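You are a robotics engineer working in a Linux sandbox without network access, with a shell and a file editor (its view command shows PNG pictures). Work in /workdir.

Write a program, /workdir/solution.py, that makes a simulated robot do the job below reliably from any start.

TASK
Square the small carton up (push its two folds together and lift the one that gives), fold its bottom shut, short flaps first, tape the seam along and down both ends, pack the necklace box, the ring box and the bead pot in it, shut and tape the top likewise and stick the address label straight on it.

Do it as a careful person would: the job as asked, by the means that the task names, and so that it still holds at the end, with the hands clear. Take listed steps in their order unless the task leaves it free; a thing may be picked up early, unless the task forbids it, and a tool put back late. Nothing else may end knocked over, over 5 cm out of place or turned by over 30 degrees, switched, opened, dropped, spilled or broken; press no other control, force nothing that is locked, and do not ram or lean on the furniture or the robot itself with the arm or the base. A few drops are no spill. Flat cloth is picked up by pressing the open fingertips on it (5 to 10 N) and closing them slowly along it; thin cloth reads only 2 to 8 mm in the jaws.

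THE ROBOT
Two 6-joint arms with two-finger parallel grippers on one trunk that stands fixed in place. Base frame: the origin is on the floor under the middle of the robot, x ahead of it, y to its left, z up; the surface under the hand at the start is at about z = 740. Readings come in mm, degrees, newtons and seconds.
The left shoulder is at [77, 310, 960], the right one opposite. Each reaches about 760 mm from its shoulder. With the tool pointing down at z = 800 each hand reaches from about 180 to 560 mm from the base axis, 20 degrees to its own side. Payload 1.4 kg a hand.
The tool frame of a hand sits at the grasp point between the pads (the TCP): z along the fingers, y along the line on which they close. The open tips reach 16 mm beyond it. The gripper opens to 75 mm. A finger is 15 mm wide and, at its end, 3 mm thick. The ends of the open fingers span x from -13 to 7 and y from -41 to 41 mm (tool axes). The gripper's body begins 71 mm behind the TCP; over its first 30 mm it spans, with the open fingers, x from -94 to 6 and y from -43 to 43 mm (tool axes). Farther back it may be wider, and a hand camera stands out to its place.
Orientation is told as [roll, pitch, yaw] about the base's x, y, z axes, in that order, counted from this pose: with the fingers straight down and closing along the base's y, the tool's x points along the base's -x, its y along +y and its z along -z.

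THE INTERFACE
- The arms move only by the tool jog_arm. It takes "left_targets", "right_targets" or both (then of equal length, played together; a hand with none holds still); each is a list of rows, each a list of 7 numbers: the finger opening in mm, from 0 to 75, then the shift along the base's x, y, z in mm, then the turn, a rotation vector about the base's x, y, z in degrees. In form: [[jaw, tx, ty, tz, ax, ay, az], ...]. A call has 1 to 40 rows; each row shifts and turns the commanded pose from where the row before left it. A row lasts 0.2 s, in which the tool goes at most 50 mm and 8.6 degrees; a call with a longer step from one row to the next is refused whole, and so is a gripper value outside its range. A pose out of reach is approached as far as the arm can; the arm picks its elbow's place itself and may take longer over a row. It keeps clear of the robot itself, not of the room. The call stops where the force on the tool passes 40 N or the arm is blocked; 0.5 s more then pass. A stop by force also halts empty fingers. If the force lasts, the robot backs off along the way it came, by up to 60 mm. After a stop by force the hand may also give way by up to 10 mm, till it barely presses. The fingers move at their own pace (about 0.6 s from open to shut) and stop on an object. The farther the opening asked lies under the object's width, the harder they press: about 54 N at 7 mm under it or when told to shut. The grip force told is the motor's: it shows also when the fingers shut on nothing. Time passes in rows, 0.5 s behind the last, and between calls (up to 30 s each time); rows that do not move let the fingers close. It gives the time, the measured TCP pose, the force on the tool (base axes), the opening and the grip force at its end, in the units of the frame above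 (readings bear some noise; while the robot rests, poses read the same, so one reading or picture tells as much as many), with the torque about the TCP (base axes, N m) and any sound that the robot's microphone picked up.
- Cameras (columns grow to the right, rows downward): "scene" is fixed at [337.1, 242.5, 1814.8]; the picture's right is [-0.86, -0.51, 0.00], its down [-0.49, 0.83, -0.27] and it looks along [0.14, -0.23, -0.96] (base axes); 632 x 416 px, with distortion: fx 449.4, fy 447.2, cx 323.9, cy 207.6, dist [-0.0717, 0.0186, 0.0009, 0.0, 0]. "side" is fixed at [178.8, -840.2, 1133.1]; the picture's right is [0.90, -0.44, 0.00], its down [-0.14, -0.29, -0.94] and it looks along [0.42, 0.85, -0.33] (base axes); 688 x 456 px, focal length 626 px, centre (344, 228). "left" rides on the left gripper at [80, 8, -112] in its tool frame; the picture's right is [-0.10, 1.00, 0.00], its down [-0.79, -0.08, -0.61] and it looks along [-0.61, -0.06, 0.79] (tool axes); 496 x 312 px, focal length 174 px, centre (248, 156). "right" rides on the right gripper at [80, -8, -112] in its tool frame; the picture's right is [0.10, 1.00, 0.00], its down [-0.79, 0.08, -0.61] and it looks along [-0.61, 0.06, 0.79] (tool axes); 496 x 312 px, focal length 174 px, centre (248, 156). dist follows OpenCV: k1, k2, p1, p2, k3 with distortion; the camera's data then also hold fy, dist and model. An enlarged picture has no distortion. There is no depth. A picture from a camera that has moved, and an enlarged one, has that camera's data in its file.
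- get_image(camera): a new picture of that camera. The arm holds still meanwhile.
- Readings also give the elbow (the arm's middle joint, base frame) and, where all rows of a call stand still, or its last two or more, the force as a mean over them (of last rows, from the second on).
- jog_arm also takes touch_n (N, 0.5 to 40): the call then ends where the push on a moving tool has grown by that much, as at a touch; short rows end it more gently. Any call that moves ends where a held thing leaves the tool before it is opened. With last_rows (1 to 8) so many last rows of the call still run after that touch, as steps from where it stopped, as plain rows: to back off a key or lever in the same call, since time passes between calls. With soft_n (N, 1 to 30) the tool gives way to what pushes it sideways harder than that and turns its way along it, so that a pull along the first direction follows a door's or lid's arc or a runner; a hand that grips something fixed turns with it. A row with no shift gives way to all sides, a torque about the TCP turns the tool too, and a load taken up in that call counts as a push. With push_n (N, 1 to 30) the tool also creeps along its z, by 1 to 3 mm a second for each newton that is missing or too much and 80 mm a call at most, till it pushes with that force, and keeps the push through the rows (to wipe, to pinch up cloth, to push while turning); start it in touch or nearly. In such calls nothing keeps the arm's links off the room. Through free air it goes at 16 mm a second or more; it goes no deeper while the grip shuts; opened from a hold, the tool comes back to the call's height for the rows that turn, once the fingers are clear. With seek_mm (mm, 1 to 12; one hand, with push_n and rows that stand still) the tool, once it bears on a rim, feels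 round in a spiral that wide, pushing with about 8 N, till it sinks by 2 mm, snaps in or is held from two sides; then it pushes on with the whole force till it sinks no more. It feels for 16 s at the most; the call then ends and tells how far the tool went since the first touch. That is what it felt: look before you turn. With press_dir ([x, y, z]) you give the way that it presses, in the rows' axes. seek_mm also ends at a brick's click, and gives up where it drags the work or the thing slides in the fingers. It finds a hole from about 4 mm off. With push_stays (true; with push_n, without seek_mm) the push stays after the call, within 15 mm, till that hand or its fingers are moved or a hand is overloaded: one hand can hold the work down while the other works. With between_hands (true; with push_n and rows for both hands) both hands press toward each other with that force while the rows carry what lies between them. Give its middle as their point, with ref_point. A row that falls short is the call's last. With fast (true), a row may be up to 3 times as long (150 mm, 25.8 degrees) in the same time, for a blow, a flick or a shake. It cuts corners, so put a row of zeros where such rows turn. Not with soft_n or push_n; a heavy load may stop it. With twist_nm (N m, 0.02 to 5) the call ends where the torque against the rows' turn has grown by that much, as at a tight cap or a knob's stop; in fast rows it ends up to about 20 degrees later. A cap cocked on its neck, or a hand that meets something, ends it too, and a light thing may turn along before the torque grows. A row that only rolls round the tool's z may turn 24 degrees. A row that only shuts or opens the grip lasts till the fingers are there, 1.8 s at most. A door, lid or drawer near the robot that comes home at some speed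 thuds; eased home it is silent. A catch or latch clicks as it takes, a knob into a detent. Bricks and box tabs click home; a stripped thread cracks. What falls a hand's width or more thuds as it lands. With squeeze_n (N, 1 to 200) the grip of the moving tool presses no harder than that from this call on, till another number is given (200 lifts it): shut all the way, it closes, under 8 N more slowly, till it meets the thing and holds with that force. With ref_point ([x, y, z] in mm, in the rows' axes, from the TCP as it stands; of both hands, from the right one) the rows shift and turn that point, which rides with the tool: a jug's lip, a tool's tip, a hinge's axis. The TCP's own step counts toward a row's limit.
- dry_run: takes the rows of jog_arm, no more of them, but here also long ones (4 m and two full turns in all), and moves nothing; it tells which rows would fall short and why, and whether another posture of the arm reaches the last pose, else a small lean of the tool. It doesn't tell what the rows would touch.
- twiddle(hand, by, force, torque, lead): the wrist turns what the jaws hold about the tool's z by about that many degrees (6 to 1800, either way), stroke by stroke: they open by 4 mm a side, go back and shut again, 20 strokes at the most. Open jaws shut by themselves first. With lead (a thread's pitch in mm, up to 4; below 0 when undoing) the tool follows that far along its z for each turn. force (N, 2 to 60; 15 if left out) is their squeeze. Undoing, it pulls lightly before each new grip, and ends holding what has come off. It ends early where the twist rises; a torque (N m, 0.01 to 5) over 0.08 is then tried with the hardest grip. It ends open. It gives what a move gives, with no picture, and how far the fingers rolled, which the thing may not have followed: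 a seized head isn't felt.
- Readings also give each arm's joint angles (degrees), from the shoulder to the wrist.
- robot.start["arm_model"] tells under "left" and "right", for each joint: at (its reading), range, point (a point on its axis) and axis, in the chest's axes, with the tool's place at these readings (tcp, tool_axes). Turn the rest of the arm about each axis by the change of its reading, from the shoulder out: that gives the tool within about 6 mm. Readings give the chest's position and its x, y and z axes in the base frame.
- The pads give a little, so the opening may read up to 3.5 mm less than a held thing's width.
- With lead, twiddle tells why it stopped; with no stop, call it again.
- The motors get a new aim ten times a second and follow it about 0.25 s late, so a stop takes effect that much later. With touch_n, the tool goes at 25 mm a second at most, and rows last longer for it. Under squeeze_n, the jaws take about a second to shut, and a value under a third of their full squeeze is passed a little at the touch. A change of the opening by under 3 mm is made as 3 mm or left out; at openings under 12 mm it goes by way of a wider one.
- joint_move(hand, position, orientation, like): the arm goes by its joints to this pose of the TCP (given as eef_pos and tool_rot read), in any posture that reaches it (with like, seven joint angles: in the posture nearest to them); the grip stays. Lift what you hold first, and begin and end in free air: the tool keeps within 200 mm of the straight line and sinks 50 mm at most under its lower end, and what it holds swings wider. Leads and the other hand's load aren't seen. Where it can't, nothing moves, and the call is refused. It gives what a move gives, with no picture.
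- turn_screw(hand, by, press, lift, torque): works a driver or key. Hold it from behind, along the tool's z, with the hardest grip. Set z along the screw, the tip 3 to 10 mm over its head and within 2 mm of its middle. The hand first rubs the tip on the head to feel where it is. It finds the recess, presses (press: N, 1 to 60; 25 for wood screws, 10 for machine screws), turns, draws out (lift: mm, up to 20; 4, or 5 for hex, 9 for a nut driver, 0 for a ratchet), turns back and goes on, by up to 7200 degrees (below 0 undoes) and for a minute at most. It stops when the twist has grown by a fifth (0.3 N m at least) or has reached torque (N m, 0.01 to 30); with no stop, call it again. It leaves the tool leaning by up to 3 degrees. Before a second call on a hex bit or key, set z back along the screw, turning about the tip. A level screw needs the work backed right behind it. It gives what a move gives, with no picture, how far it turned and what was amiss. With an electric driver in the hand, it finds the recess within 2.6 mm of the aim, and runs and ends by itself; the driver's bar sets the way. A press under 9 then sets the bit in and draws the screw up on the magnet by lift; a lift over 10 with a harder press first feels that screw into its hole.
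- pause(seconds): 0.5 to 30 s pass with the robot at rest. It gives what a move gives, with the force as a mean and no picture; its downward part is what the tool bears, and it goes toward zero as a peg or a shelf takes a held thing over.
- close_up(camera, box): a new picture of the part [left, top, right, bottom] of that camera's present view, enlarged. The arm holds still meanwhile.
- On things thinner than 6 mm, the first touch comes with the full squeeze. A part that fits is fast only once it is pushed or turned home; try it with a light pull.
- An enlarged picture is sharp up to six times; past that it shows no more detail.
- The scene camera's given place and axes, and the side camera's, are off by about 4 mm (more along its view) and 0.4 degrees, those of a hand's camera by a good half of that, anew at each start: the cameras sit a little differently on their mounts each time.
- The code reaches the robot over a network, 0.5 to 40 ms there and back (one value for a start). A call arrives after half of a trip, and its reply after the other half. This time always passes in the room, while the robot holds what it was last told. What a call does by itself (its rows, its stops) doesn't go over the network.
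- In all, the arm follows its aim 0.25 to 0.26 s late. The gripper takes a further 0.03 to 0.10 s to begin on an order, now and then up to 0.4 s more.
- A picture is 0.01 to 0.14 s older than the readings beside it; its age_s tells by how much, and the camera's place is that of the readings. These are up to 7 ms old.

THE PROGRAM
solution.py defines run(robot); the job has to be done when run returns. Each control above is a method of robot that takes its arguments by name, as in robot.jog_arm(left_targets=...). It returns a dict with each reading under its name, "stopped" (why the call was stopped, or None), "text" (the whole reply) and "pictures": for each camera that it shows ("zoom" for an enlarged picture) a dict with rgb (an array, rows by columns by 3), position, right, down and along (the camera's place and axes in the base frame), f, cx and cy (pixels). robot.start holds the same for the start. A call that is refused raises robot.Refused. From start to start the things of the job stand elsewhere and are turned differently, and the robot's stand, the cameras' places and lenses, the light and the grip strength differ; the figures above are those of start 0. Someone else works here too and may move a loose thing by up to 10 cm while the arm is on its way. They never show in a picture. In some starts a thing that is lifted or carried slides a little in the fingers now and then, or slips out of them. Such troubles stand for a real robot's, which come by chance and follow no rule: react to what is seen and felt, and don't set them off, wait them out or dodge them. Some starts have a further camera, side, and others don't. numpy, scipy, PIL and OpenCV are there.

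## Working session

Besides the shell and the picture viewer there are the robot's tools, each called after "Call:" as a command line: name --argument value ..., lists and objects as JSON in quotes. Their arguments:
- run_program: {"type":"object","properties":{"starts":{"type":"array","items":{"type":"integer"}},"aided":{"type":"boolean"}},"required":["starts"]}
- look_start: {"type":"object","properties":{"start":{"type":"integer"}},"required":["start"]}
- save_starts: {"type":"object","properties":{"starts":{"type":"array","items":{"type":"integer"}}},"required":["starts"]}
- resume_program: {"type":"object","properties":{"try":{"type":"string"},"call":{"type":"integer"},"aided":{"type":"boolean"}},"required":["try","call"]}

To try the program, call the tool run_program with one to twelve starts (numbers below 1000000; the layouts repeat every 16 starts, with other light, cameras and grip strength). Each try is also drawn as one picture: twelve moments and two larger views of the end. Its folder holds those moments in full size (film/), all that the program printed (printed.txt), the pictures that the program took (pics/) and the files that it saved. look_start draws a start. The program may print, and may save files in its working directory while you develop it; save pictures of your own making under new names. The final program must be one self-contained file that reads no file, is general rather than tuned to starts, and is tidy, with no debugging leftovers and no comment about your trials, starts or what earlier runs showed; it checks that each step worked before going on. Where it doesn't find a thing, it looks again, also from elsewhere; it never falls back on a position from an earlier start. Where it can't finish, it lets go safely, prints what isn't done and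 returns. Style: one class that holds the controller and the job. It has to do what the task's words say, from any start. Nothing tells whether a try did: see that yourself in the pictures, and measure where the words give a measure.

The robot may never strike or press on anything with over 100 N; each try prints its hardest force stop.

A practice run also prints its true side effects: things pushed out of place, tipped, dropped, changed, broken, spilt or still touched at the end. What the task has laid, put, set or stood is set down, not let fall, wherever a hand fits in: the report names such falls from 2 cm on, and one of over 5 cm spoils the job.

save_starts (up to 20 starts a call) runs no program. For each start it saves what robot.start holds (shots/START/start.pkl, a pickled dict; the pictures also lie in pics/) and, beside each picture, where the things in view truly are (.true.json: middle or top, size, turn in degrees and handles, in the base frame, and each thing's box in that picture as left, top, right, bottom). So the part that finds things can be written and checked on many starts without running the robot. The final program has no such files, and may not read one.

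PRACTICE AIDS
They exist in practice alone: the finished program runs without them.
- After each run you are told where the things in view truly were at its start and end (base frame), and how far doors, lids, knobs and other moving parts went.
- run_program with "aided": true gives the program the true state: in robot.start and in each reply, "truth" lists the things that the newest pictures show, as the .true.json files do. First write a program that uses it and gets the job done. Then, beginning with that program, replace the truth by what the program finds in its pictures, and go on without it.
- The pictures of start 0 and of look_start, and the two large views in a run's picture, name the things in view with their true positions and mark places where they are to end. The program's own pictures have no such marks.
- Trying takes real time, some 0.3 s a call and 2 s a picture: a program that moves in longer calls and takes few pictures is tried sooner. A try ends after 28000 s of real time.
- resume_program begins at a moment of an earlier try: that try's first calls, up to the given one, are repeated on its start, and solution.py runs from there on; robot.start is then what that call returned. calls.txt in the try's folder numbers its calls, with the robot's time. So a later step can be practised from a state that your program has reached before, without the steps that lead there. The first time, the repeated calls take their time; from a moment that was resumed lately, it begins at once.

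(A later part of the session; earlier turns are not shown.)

View /workdir/view/a.png

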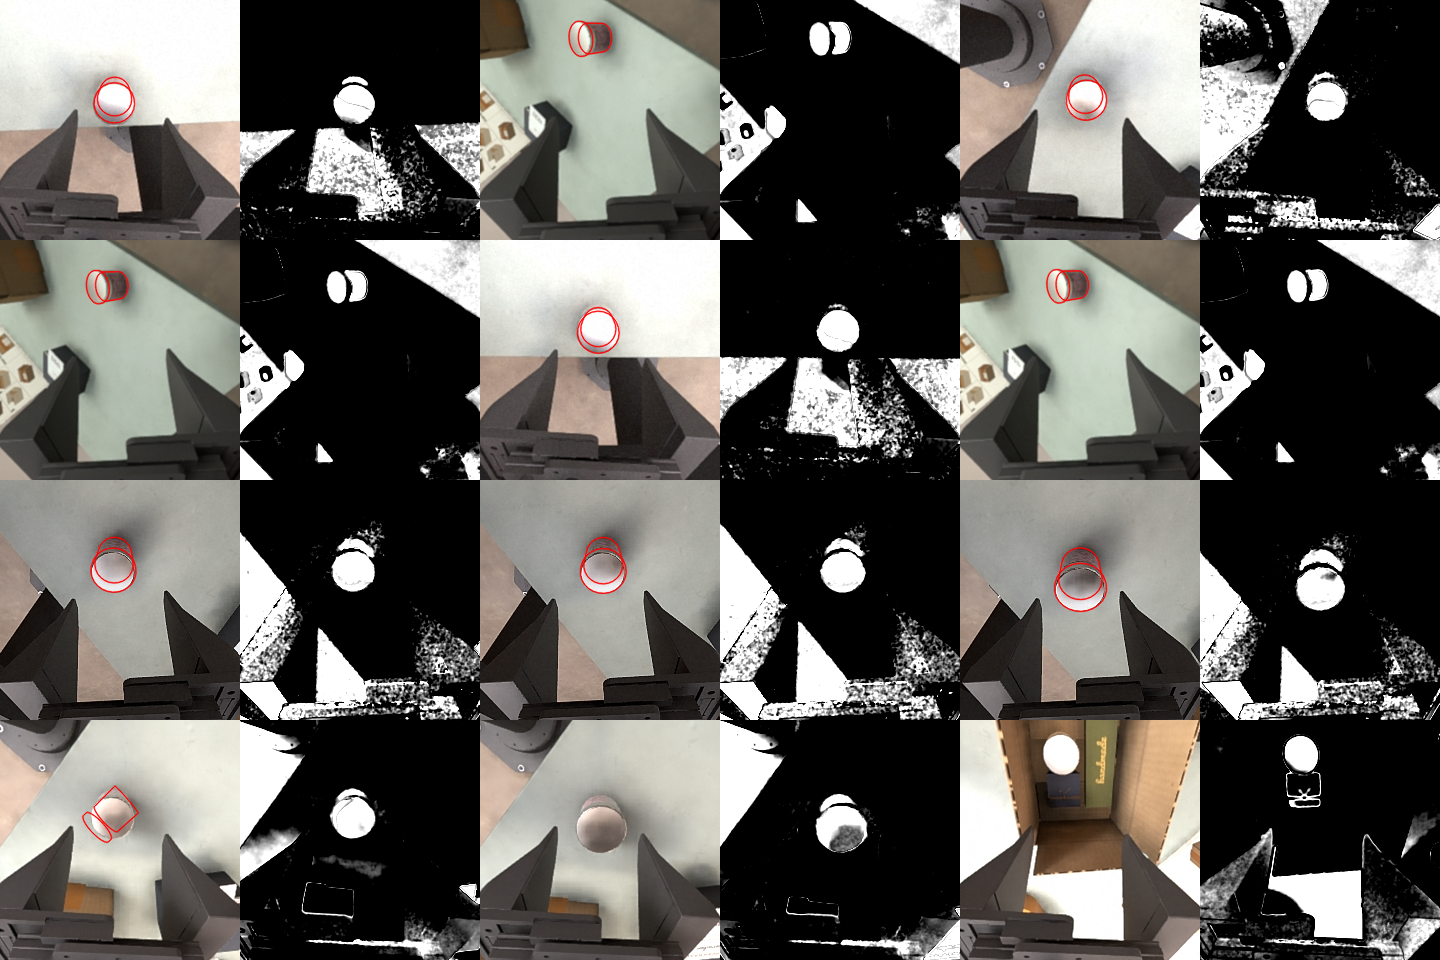

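```bash
cd /workdir && ls src dev tools && wc -l src/*.py && cat dev/a.py
```

```text
dev:
a.py
base.py
drop.py
e1.py
e10.py
e11.py
e12.py
e13.py
e14.py
e15.py
e16.py
e17.py
e18.py
e19.py
e2.py
e20.py
e21.py
e22.py
e23.py
e24.py
e25.py
e26.py
e27.py
e28.py
e29.py
e3.py
e30.py
e31.py
e32.py
e33.py
e34.py
e35.py
e36.py
e37.py
e38.py
e39.py
e4.py
e40.py
e41.py
e42.py
e43.py
e44.py
e45.py
e46.py
e47.py
e5.py
e6.py
e7.py
e8.py
e9.py
f1.py
f2.py
f3.py
g1.py
g2.py
g3.py
g4.py
g5.py
g6.py
g7.py
g8.py
g9.py
go.py
gun.py
h1.py
h2.py
h3.py
h4.py
h5.py
l9.py
m9.py
mc.py
p1.py
p2.py
p3.py
p4.py
q1.py
q10.py
q11.py
q12.py
q13.py
q14.py
q15.py
q16.py
q17.py
q18.py
q19.py
q2.py
q20.py
q21.py
q22.py
q3.py
q30.py
q31.py
q4.py
q5.py
q6.py
q7.py
q8.py
q8b.py
q9.py
r.py
s1.py
s2.py
s3.py
split.py
t0.py
t1.py
t2.py
t3.py
trace.py
v1.py
v2.py
v3.py
v4.py
v5.py
w1.py
w2.py
x.py

src:
00_head.py
05_sight.py
06_things.py
10_motion.py
20_look.py
30_goods.py
40_square.py
50_carton.py
55_pack.py
60_tape.py
70_label.py
80_job.py
90_dev.py

tools:
calfit.py
calstudy.py
cam.py
data.py
env.py
fake.py
flipik.py
guard.py
handview.py
hv.py
ik2.py
ik3.py
ik4.py
ik5.py
ik6.py
ikstudy.py
mont.py
pics.py
replay.py
sub.py
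summ.py
tapeik.py
tapeik2.py
tapeik3.py
tapeik4.py
tapeik5.py
tapeik6.py
tapeik7.py
topview.py
   217 src/00_head.py
   104 src/05_sight.py
   178 src/06_things.py
   251 src/10_motion.py
   290 src/20_look.py
   118 src/30_goods.py
   144 src/40_square.py
   260 src/50_carton.py
    79 src/55_pack.py
   260 src/60_tape.py
   114 src/70_label.py
   118 src/80_job.py
   122 src/90_dev.py
  2255 total
CK={'103':'158_103_291','108':'158_108_468'}
STOP[0]='s'
SPLIT='carry'
_ns=Dev.next_step
def _once(self,seen=[]):
    if seen: log('halt'); raise Halt()
    seen.append(1); STOP[0]=None; return _ns(self)
Dev.next_step=_once
```

```bash
cd /workdir && cat src/20_look.py
```

```text
    # ---------------------------------------------------------------- looking

    def view(self, camera, picture):
        """Make a view of a picture: the camera's true place, colours against the table top's, the robot masked."""
        colour = np.log(cv2.GaussianBlur(picture["rgb"].astype(np.float32), (0, 0), 0.7) + 6)
        view = View(np.array(picture["position"]), np.column_stack([picture[key] for key in ("right", "down", "along")]),
                    picture["f"], vec(picture["cx"], picture["cy"]),
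                    colour[..., 0] - colour[..., 1], colour[..., 1] - colour[..., 2], colour[..., 1])
        if camera in SIDE:
            view = self.mounted(camera, view, self.reading(camera), self.skew[camera])
        else:
            view = view._replace(p=view.p + self.scene_error)
        parts = []
        for hand in SIDE:
            p, R = self.pose(hand)
            own = hand_parts(self.width(hand))[:3 if hand == camera else 5]
            parts += [p + grown(part, 5 if hand == camera else 10) @ R.T for part in own]
            if hand != camera:
                parts += [point + grid(*[(-50, 50)] * 3) for point in spine(hand, joints_for(hand, p, R))]
                parts += [grown(wrist_motor(hand, p, R), 12)]
        free = silhouette(view, [part for part in parts if ((part - view.p) @ view.R)[:, 2].min() > 5]) == 0
        top = silhouette(view, [grid((x, x + 50), (y, y + 50), (TABLE,)) for x in range(350, 700, 50) for y in range(-650, 400, 50)
                                if (vec(x, y, TABLE) - view.p) @ view.R[:, 2] > 80]) > 0
        top &= free & (np.abs(view.red) < 0.2) & (np.abs(view.yellow - 0.05) < 0.25) & (view.light > np.log(70))
        if top.mean() > 0.08 or camera not in self.tints:
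            self.tints[camera] = [np.median(channel[top if top.any() else free]) for channel in view[4:7]]
        red, yellow, light = (channel - tint for channel, tint in zip(view[4:7], self.tints[camera]))
        return View(*view[:4], red, yellow, light, free, np.log(255 + 6) - self.tints[camera][2])

    @staticmethod
    def mounted(hand, view, reading, skew):
        """A hand camera's view, moved from its reported place to its true one."""
        p, R = chain(hand, joints_for(hand, *reading) + skew[:6])[2:]
        change = R @ reading[1].T
        return view._replace(p=p + skew[6:9] + R @ skew[9:] + change @ (view.p - reading[0]), R=change @ view.R)

    def look(self, camera):
        return self.view(camera, self.call("get_image", camera=camera)["pictures"][camera])

    def overview(self, point=None, size=None):
        """An undistorted picture by the scene camera: of all that it sees, or of a stretch around a point."""
        whole = self.scene["rgb"].shape[1::-1]
        box = vec(0, 0, *whole)
        if point is not None:
            local = np.array([self.scene[key] for key in ("right", "down", "along")]) @ (point - self.scene["position"] - self.scene_error)
            middle = local[:2] / local[2] * self.scene["f"] + (self.scene["cx"], self.scene["cy"])
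            half = np.minimum(vec(whole[0] / whole[1], 1) * self.scene["f"] * size / 2 / local[2], box[2:] / 2)
            middle = np.clip(middle, half, whole - half)
            box = np.concatenate([middle - half, middle + half])
        return self.view("scene", self.call("close_up", camera="scene", box=[int(v) for v in box])["pictures"]["zoom"])

    def viewpoints(self, hand, point, distances, heights=(50, 62, 74, 86)):
        """Ways from which the hand's camera sees a point above the fingers, with their joint angles."""
        found = []
        for distance, height, bearing, roll in product(distances, heights, range(0, 360, 20), range(0, 360, 30)):
            towards = level(bearing) * cos(height) - Z * sin(height)
            R = axes(towards, level(roll) + Z * 0.01) @ turn(Y, 10)
            way = touch(point - towards * distance, R, 75, at=LENS)
            q = self.joints(hand, way)
            if (q > RANGE[:, 0] + 10).all() and (q < RANGE[:, 1] - 10).all() and q[2] > BEND + 25:
                found.append((way, q))
        return found

    def look_at(self, hand, point, distance, wish=lambda way: 0.0, **options):
        """Take a picture of a point with a hand, from the nearest good place."""
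        here = self.joints(hand, self.way[hand])
        choices = self.viewpoints(hand, point, (distance, distance * 1.2), **options)
        for way, _ in sorted(choices, key=lambda choice: wish(choice[0]) + 0.3 * norm(choice[1] - here)):
            if self.fits(hand, way):
                self.travel(hand, way)
                return self.look(hand)
        raise Trouble(f"the {hand} hand finds no place to look from")

    def know(self, name, pose):
        """Keep a thing's pose and a block around it; None takes it off the table."""
        self.poses.pop(name, None)
        self.things.pop(name, None)
        if pose is not None:
            parts = placed([LABEL_ROOM], *pose) if name == "label" else KINDS[name].shape(pose)
            parts = parts[2:5] if name == "tape gun" else [np.vstack(parts)]
            self.poses[name], self.things[name] = vec(*pose), [around(part, pose[2]) for part in parts]

    def sight(self, view, name, but=()):
        """A view with the mask of a thing's colour, and where neither the robot nor another thing interferes."""
        others = [grown(part, 4)
                  for other, pose in self.poses.items() if other not in (name, *but) for part in KINDS[other].shape(pose)]
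        mask = KINDS[name].colour(view)
        known = view.free & (silhouette(view, [part for part in others if ((part - view.p) @ view.R[:, 2]).min() > 5]) == 0)
        if name == "carton" and self.packed:
            inside = silhouette(view, placed([grid((-88, 88), (-58, 58), (0, 62))], *self.poses["carton"][:3]))
            mask, known = np.maximum(mask, inside), known & ~((inside > 0) & table_colour(view))
        if name in ("bead pot", "ring box", "feeder", "carton"):
            known &= silhouette(view, self.patches(view, limit=1000 if name == "feeder" else 720)) > 0
        return view, mask, known

    def patches(self, view, near=None, within=None, limit=1000):
        """Squares that cover the table top, or its part near a point, in front of a camera."""
        middles = grid(np.arange(200, limit, 20), np.arange(-900, 800, 20), (TABLE,))
        middles = middles[(middles - view.p) @ view.R[:, 2] > 40]
        if near is not None:
            middles = middles[norm(middles[:, :2] - near[:2]) < within]
        return [middle + grid((-10, 10), (-10, 10), (0,)) for middle in middles if self.inland(middle) > 10]

    def inland(self, point):
        """How far a point lies inside the table top's outline."""
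        return cv2.pointPolygonTest(self.top, (float(point[0]), float(point[1])), True)

    def find_table(self, *views):
        sheet = np.stack(np.meshgrid(np.arange(0, 1300, 4.0), np.arange(-1100, 1000, 4.0), TABLE), axis=-1)[:, :, 0]
        plain = np.any([(sample(view, table_colour(view) & view.free, sheet) > 0.5) & (norm(sheet - view.p) < 2 * (view.p[2] - TABLE))
                        for view in views], axis=0)
        plain = cv2.morphologyEx(plain.astype(np.uint8), cv2.MORPH_OPEN, np.ones((5, 5)))
        _, regions, stats, _ = cv2.connectedComponentsWithStats(plain)
        if len(stats) < 2:
            raise Trouble("the table isn't seen")
        self.top = cv2.convexHull(sheet[regions == 1 + stats[1:, cv2.CC_STAT_AREA].argmax()][:, :2].astype(np.float32))

    def locate(self, name, views, guess, within=0, spread=(12, 12, 6), turns=None, but=()):
        """A thing's pose in some views, looked for within a distance of a guess; and how badly it matches."""
        kind = KINDS[name]
        sights = [self.sight(view, name, but) for view in views]
        if within:
            turns = period_of(name, guess) / 2 if turns is None else turns
            region = self.patches(views[0], vec(*guess), within)
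            guess = search(sights[0], kind.shape, guess, guess[2] + np.arange(-turns, turns + 1, 7.5), region, kind.shades)
        pose, _, misfit = fit(sights, kind.shape, guess, spread, shades=kind.shades)
        if name == "tape gun":              # the roll alone doesn't tell how the gun is turned
            (roller, G), (view, mask, known) = gun_frame(pose), sights[0]
            handle = sample(view, mask * known, roller + grid(range(-285, -184, 10), (0,), (30,))[None] @ G.T)
            misfit = max(misfit, 0.55 * ((handle > 0.7).sum() < 3))
        return pose, misfit

    def spot(self, name, view, guess, within):
        """Locate a thing in a view, whichever way up it is."""
        found = []
        for rest, reach in product(sorted(KINDS[name].rests, key=lambda rest: rest != tuple(guess[3:])), (0, within)):
            pose, misfit = self.locate(name, [view], (*guess[:3], *rest), reach, but=("flat carton",) * (name in GOODS))
            found.append((pose, misfit + 0.04 * any(rest)))
            if misfit < 0.12:
                break
        return min(found, key=lambda each: each[1])

    def hunt(self, name, guess=(450, -100, 0), gone=False):
        """Find a thing anywhere on the table: with the scene camera, or else with the hands' cameras.

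        If it has been seen to be gone from the guess, the scene camera isn't believed to see it there."""
        self.know(name, None)
        pose, misfit = self.spot(name, self.overview(), guess, 1500)
        misfit += gone and norm(pose[:2] - guess[:2]) < 20
        likely = vec(*(pose if misfit < 0.6 else guess)[:2])
        places = sorted([likely, *product((400, 580), range(-560, 400, 180))], key=lambda place: norm(place - likely))
        while misfit > 0.4 and places:
            place = vec(*places.pop(0), TABLE)
            hand = "left" if place[1] > -100 else "right"
            self.park(OTHER[hand])
            pose, misfit = self.spot(name, self.look_at(hand, place, 300), [*place[:2], guess[2]], 200)
        if misfit > 0.4:
            raise Trouble(f"the {name} isn't found")
        self.know(name, pose)
        return pose

    def is_there(self, hand, name, within):
        """Measure a thing under a hand with its camera; tells whether it is about where it was thought to be."""
        before = self.poses[name]
        pose, misfit = self.spot(name, self.look(hand), before, 130); log('seen', name, pose, misfit)
        if misfit > (0.5 if norm((pose - before)[:2]) < 12 else 0.35):
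            self.go(hand, self.shifted(hand, Z * 50))
            self.park(hand)
            self.hunt(name, before, gone=True)
            return False
        period = period_of(name, pose)
        pose[2] = nearest(pose[2], before[2], period) if period > 45 else before[2]
        self.know(name, pose)
        return norm(pose - before) < within

    def confirm(self, view=None):
        """Make sure that the carton still stands where it was measured, as far as the arms let it be seen."""
        name = "carton" if "carton" in self.poses else "flat carton"
        middle = self.things[name][0].p
        view, card, known = self.sight(view or self.overview(middle, 620), "carton", but=("flat carton",))
        cover = silhouette(view, KINDS[name].shape(self.poses[name])) > 0
        pixel = norm(middle - view.p) / view.f
        close = cv2.blur(cover.astype(np.float32), (int(120 / pixel),) * 2) > 0.01
        loads = [grown(self.way[hand].p + load @ self.way[hand].R.T, 10) for hand, load in self.held.items() if len(load)]
        wrong = known & close & (silhouette(view, loads) == 0) & np.where(cover, table_colour(view), card > 0.5)
        wrong = cv2.morphologyEx(wrong.astype(np.uint8), cv2.MORPH_OPEN, np.ones((int(12 / pixel),) * 2)); log('confirm', round(wrong.sum() * pixel ** 2))
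        if wrong.sum() * pixel ** 2 > 900:
            raise Trouble("the carton has been moved")

    def survey(self):
        """Find the table and all things on it, and learn where the hands truly are."""
        self.things["unknown"] = [Block(vec(520, 0, TABLE), np.eye(3), vec(280, 900, 75))]
        self.park(*sorted(SIDE, key=lambda hand: -SIDE[hand] * self.way[hand].p[1]))
        view = self.overview()
        self.find_table(view)
        missing = []
        for name in ("tape gun", "flat carton", "feeder", *GOODS):
            pose, misfit = self.locate(name, [view], (500, -100, 0, *KINDS[name].rests[0]), 1500)
            if misfit < 0.4:
                self.know(name, pose)
            else:
                missing.append(name)
        if "flat carton" in missing:
            missing.remove("flat carton")
            self.hunt("flat carton")
        self.measure_flat()
        if not missing:
            del self.things["unknown"]
        for hand in SIDE:
            self.calibrate(hand)
        self.find_table(view, *map(self.look, SIDE))
        self.centre_frame()
        for name in missing:
            self.hunt(name)
        self.find_label()
        self.things.pop("unknown", None)
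        sweep = grid(np.linspace(-106, 106, 9), np.linspace(-75, 150, 8), (50,))
        self.rolling = max(ROLLING, key=lambda place: min(self.gap(placed([sweep], *place)[0], FIXED), 45))
        self.surveyed = True

    def centre_frame(self):
        """What both arms seem to stand off their places is the scene camera's error: shift the frame by that."""
        by = -np.mean([skew[6:9] for skew in self.skew.values()], axis=0) * vec(1, 1, 0)
        self.scene_error = self.scene_error + by
        self.top += by[:2].astype(np.float32)
        for hand in SIDE:
            self.skew[hand][6:9] += by
            self.way[hand] = self.shifted(hand, by)
        for name, pose in list(self.poses.items()):
            self.know(name, (*pose[:2] + by[:2], *pose[2:]))

    def measure_flat(self):
        """Measure the flat carton; the slots between its upper flaps tell which end is which."""
        x, y, yaw = self.poses["flat carton"]
        view = self.overview(vec(x, y, TABLE) + 70 * level(yaw), 520)
        pose, misfit = self.locate("flat carton", [view], (x, y, yaw), 130, turns=30)
        if misfit > 0.15:
            pose = self.hunt("flat carton", (x, y, yaw))
            view = self.overview(vec(*pose[:2], TABLE) + 70 * level(pose[2]), 520)
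        ends = [pose, vec(*pose[:2] + 140 * level(pose[2])[:2], pose[2] + 180)]
        slots = grid(np.arange(33, 48), (-105, -90, -75, 75, 90, 105), (12,))
        dark = [sample(view, view.light, placed([slots], *end)[0].reshape(-1, 6, 3)).min(axis=0).mean() for end in ends]
        pose = self.locate("flat carton", [view], ends[int(np.argmin(dark))])[0]
        self.know("flat carton", (*pose[:2], nearest(pose[2], -80)))

    def calibrate(self, hand):
        """Learn how the arm differs from its readings, from pictures of the flat carton in many postures."""
        for _ in range(3):
            pose = self.poses["flat carton"]
            choices = self.viewpoints(hand, vec(*pose[:2], TABLE) + 70 * level(pose[2]), (290, 350, 410), (38, 50, 62, 74, 86))
            choices = [choice for choice in choices if self.fits(hand, choice[0])]
            chosen, shots = [], []
            for _ in range(min(7, len(choices))):
                chosen.append(max(choices, key=lambda choice: min(
                    [norm((choice[1] - q) * vec(0.5, 1, 1, 1, 1.5, 0.6)) for _, q in chosen] or [-abs(choice[1][5])])))
            for way, _ in sorted(chosen, key=lambda choice: choice[1][5]):
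                self.travel(hand, way)
                shots.append((self.look(hand), self.reading(hand)))
            self.park(hand)
            self.measure_flat()
            skew, agreeing = self.skew_from(hand, shots)
            if agreeing >= 4 and norm(self.poses["flat carton"] - pose) < 3:
                self.skew[hand] = skew
                self.way[hand] = Way(*self.place(hand, joints_for(hand, *self.asked[hand])), 75, NONE, NONE)
                return
        raise Trouble(f"the {hand} arm can't be calibrated")

    def skew_from(self, hand, shots):
        """The skew that explains pictures of the flat carton, and how many of them agree with it."""
        parts = KINDS["flat carton"].shape(self.poses["flat carton"])

        def misses(skew):
            out = [skew / SKEW_SPREAD]
            for (view, reading), seen, weight in matches:
                true = self.mounted(hand, view, reading, skew)
                out.append(0.3 * weight @ np.concatenate([true.p - seen.p, turn_vector(true.R @ seen.R.T)]))
            return np.concatenate(out)

        skew = np.zeros(12)
        for blurs, spread, limit in (((10, 7, 4, 2), 1.0, 0.1), ((7, 4, 2), 0.6, 0.06), ((4, 2, 1, 1), 0.6, 0.03)):
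            matches = []
            for shot in shots:
                view = self.mounted(hand, *shot, skew)
                change, information, misfit = fit([self.sight(view, "flat carton")], lambda _: parts, np.zeros(6),
                                                  vec(12, 12, 12, 3, 3, 3) * spread, blurs, nudged)
                if misfit < limit:
                    matches.append((shot, nudged(view, change), np.linalg.cholesky(information).T))
            skew = least_squares(misses, skew, loss="cauchy", f_scale=1.5).x
        return skew, int((norm(misses(skew)[12:].reshape(-1, 6)) < 4).sum())
```

```bash
cd /workdir && cat src/30_goods.py src/80_job.py
```

```text
    # ---------------------------------------------------------------- handling the goods

    def grips(self, hand, name, pose, depth, tilts=range(-40, 41, 8), offsets=(0,)):
        """The ways to grip one of the goods, the best first, each with how much room it leaves."""
        _, width, height = size_of(name, pose)
        depth = 28 if pose[3] else min(depth, height - 7)
        others = self.others(name, "flat carton" * bool(pose[3]))
        found = []
        for yaw, tilt, offset in product(pose[2] + np.arange(0, 360, period_of(name, pose)), tilts, offsets):
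            point = vec(*pose[:2], TABLE + height - depth) - level(yaw) * offset * (not pose[3])
            way = touch(point, grasp_axes(level(yaw), tilt), width + 20)
            ways = [way._replace(p=way.p + Z * up) for up in (0, 30, 70)]
            free = min(self.ease(hand, ways, others), min(self.hand_points(hand, *way[:3])[:, 2]) - TABLE + 2)
            found.append((min(free, 6) + 0.2 * min(self.ease(hand, ways), 20) - 0.03 * abs(tilt) - 0.08 * abs(offset), free, way))
        return [grip[1:] for grip in sorted(found, key=lambda grip: -grip[0])]

    def pick(self, hand, name, plan):
        """Grip a thing where it is seen; plan(pose) gives the way of the grip and what is to follow."""
        for attempt in range(6):
            planned = self.poses[name]
            way, sequel = plan(planned)
            self.travel(hand, way._replace(p=way.p + Z * 70, jaw=75))
            if not self.is_there(hand, name, 7 + 3 * attempt):
                continue
            pose = self.poses[name]
            way = carried(way, planned, pose)
            self.go(hand, way._replace(p=way.p + Z * 55))
            miss = self.settle(hand, way._replace(p=way.p + Z * 40))
            if not self.is_there(hand, name, 12):
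                continue
            self.go(hand, way._replace(p=way.p + miss), speed=80, rest=1)
            self.go(hand, self.shifted(hand, jaw=0), rest=5, squeeze_n=15)
            if name == "tape gun":
                self.go(hand, self.shifted(hand), rest=3, squeeze_n=200)
            if np.abs(self.width(hand) + 1 - (vec(22, 31) if name == "tape gun" else size_of(name, pose))).min() < 4:
                self.take(hand, name, pose)
                return sequel
            self.let_go(hand, 75)
            self.go(hand, self.shifted(hand, Z * 70))
        raise Trouble(f"the {name} can't be gripped")

    def take(self, hand, name, pose):
        """Note that a hand holds a thing that it has gripped on the table."""
        p, R = self.pose(hand)
        self.know(name, pose)
        self.held[hand] = (np.vstack([corners(block) for block in self.things[name]]) - p) @ R
        self.taken[hand] = name, pose, self.way[hand]
        self.know(name, None)

    def shift(self, name, spots):
        """Carry one of the goods to the first spot, of those that spots(pose) gives, that suits."""
        others = self.others(name)

        def plan(hand, pose):
            grips, goals = self.grips(hand, name, pose, 22, offsets=(0, 30, -30)[:3 if name == "necklace box" else 1]), spots(pose)
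            for need, (free, grip) in product((5, 1), grips[:6]):
                for goal in goals if free >= need else ():
                    way = carried(grip, pose, goal)._replace(jaw=grip.jaw - 4)
                    if self.ease(hand, [way, way._replace(p=way.p + Z * 70)], others) > need:
                        return grip, (goal, way._replace(jaw=0))
            raise Trouble(f"there is no way to move the {name}")

        hand = max(SIDE, key=lambda hand: min(self.grips(hand, name, self.poses[name], 19)[0][0], 6 if hand == "left" else 5))
        self.park(OTHER[hand])
        goal, way = self.pick(hand, name, partial(plan, hand))
        self.go(hand, self.shifted(hand, Z * 12), speed=60)
        self.set_down(hand, name, goal, way)

    def set_down(self, hand, name, pose, way):
        self.travel(hand, way._replace(p=way.p + Z * 14), upright=True)
        self.go(hand, way._replace(p=way.p + self.settle(hand, way._replace(p=way.p + Z * 8)), force=-Z), speed=30, rest=1)
        self.let_go(hand, min(self.width(hand) + 17, 75))
        self.know(name, pose)
        self.go(hand, self.shifted(hand, Z * 70))

    def let_go(self, hand, jaw):
        self.go(hand, self.shifted(hand, jaw=jaw), rest=3, squeeze_n=200)
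        self.held[hand] = np.zeros((0, 3))
        self.taken.pop(hand, None)

    def vacant(self, name, pose, margin):
        """Whether a thing would stand well on the table and apart from all other things."""
        block = around(np.vstack(KINDS[name].shape(pose)), pose[2])
        points = block.p + grid(np.linspace(-1, 1, 7), (-1, 0, 1), (-1,)) * block.half @ block.R.T + Z * 4
        return min(map(self.inland, points)) > 12 and self.gap(points, self.others(name)) > margin

    def shared_spots(self, name, pose):
        """Free spots that both hands reach."""
        goals = [vec(*goal, pose[3]) for goal in grid(range(300, 481, 20), range(-20, 121, 20), pose[2] + np.arange(-90, 91, 30))]
        goals.sort(key=lambda goal: norm((goal[:3] - (380, 35, pose[2])) * vec(1, 1, 0.2)))
        return [goal for goal in goals if self.vacant(name, goal, 25)]

    @staticmethod
    def in_zone(zone, name, pose):
        return outside(zone, around(np.vstack(KINDS[name].shape(pose)), pose[2])) < 25

    def in_the_way(self, zone, but=None):
        """Those of the goods that stand close to some points on the table."""
        return [name for name in GOODS if name != but and name in self.poses and self.in_zone(zone, name, self.poses[name])]

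    def clear_away(self, zone, but=None):
        """Put the goods aside that are in the way; what the left hand doesn't reach, the right one brings nearer to it."""
        wide = grown(zone, 6)
        for _ in range(7):
            if not self.in_the_way(zone, but):
                return
            name = max(self.in_the_way(zone, but), key=lambda name: self.grips("left", name, self.poses[name], 19)[0][0])

            def spots(pose):
                goals = [vec(*goal, pose[3]) for goal in grid(range(300, 560, 20), range(100, 460, 20), pose[2] + vec(0, -45, 45))]
                goals.sort(key=lambda goal: norm((goal - pose)[:3] * vec(1, 1, 0.3)) + 0.5 * norm(goal[:2] - (330, 120)))
                goals = [goal for goal in goals if self.vacant(name, goal, 15) and not self.in_zone(wide, name, goal)]
                goals.sort(key=lambda goal: not self.vacant(name, goal, 32))
                return goals + self.shared_spots(name, pose)

            self.shift(name, spots)
        raise Trouble("the goods can't be put aside")


    # ---------------------------------------------------------------- the job

    def stands_at(self, place):
        off = self.poses["carton"][:3] - place
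        share = 0.8 if self.fussy else 1.5 if any(place is folding for folding in FOLDING) else 1
        return norm(off[:2]) < 13 * share and abs(off[2]) < 5 * share

    def next_step(self):
        """What the state of the work asks for next, and the method that does it; None when all is done."""
        if not self.surveyed:
            return "find all things", self.survey
        for name in (*GOODS, "tape gun"):
            if name not in self.poses and name not in self.packed:
                return f"find the {name}", partial(self.recover, name)
        if self.poses["tape gun"][3]:
            return "turn the fallen tape gun back", partial(self.move_gun, self.ready_place)
        if self.seams < 2 and not self.gun_ready(self.poses["tape gun"]):
            return "lay the tape gun ready", partial(self.move_gun, self.ready_place)
        if "carton" not in self.poses:
            return "square the carton up", self.square_up
        (tilt, skewed, lower), flaps = self.poses["carton"][[3, 4, 9]].round(), self.unfolded()
        end, folding = ("top", FOLDING[1]) if self.seams else ("bottom", FOLDING[0])
        waiting = [name for name in GOODS if name not in self.packed]
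        if not lower and self.in_the_way(WORK):
            return "put the goods aside", partial(self.clear_away, WORK)
        if tilt and skewed > 28:
            return "square the carton up", self.reopen
        if tilt or not (self.seams or len(flaps) < 4 or self.stands_at(folding)):
            return f"stand the carton with its {end} up", self.stand
        if self.seams == 2:
            off = self.poses["tape gun"] - self.gun_home
            if not self.labelled:
                return "stick the label on", self.stick_label
            if norm(off[:2]) > 25 or abs(nearest(off[2], 0)) > 15:
                return "put the tape gun back", partial(self.move_gun, lambda home: home)
            return None
        if self.seams and not lower:
            place, what, action = self.rolling, "roll the carton over", self.roll_over
        elif self.seams and waiting:
            place, what, action = folding, f"pack the {waiting[0]}", partial(self.pack, waiting[0])
        elif flaps:
            fold = self.fold_short if flaps[0] in SIDE else self.fold_long
            place, what, action = folding, f"fold the {end}'s {flaps[0]} flap", partial(fold, flaps[0])
        else:
            place, what, action = TAPING, f"tape the {end}", self.tape
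        return (what, action) if self.stands_at(place) else (f"slide the carton to where it can {what}", partial(self.slide, place))

    def review(self):
        """Park the hands and look where the loose things are now."""
        self.park(*sorted(SIDE, key=lambda hand: -self.way[hand].p[2]))
        if "carton" in self.poses:
            self.measure()
        view = self.overview()
        for name in (*GOODS, "tape gun"):
            for within in (0, 150) if name in self.poses else ():
                pose, misfit = self.locate(name, [view], self.poses[name], within, turns=None if name in GOODS else 45)
                if misfit < 0.35:
                    if norm((pose - self.poses[name])[:2]) > 8:
                        self.know(name, pose); log('moved', name, pose, misfit)
                    break

    def back_off(self):
        """After a failure: draw the hands back from what they touch, and put down what they still carry."""
        for hand in SIDE:
            self.go(hand, self.shifted(hand), rest=8)
            if self.strayed(hand):
                self.go(hand, self.shifted(hand, self.pose(hand)[0] - self.way[hand].p), speed=80)
            if not len(self.held[hand]) or hand in self.taken and self.width(hand) < 12:
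                self.let_go(hand, min(max(self.way[hand].jaw, self.width(hand) + 20), 75))
            for step in [-self.way[hand].R[:, 2] * 50] * (hand not in self.taken) + [Z * 30] * 7:
                way = self.shifted(hand, step)
                if self.gap(self.hand_points(hand, *self.way[hand][:3]), self.things) < 15 and self.ease(hand, [way]) > 2:
                    self.go(hand, way, speed=80)
        for hand, (name, pose, way) in list(self.taken.items()):
            if name == "tape gun":
                self.lay_gun(pose)
            else:
                self.set_down(hand, name, pose, way)

    def attempt(self, action):
        """Do something; gives whether it went without trouble."""
        try:
            action()
            return True
        except (Trouble, self.robot.Refused) as trouble:
            print(f"trouble: {trouble}")
            return False

    def insist(self, action, remedy=lambda: None):
        """Try something up to three times, with a remedy after each failure; gives whether it worked."""
        for _ in range(3):
            if self.attempt(action):
                return True
            self.attempt(remedy)
        return False

    def work(self):
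        """Do step after step and look at the result of each; one that fails is begun anew, up to eight times."""
        tries, failures = Counter(), Counter()
        while step := self.next_step():
            what, action = step
            tries[what] += 1
            if tries[what] > 20 or failures[what] > 8:
                break
            self.former = self.poses.get("carton")
            failed = not self.attempt(action)
            self.fussy = failed and not self.fussy
            if failed:
                failures[what] += 1
                self.insist(self.back_off)
            if self.surveyed and not self.insist(self.review, self.back_off):
                break
        for hand in SIDE:
            if len(self.held[hand]):
                self.attempt(partial(self.let_go, hand, 75))
        self.attempt(partial(self.park, *SIDE))
        print(f"Not done: {what}, and all that follows it." if step else "The carton is packed, taped and labelled.")
```

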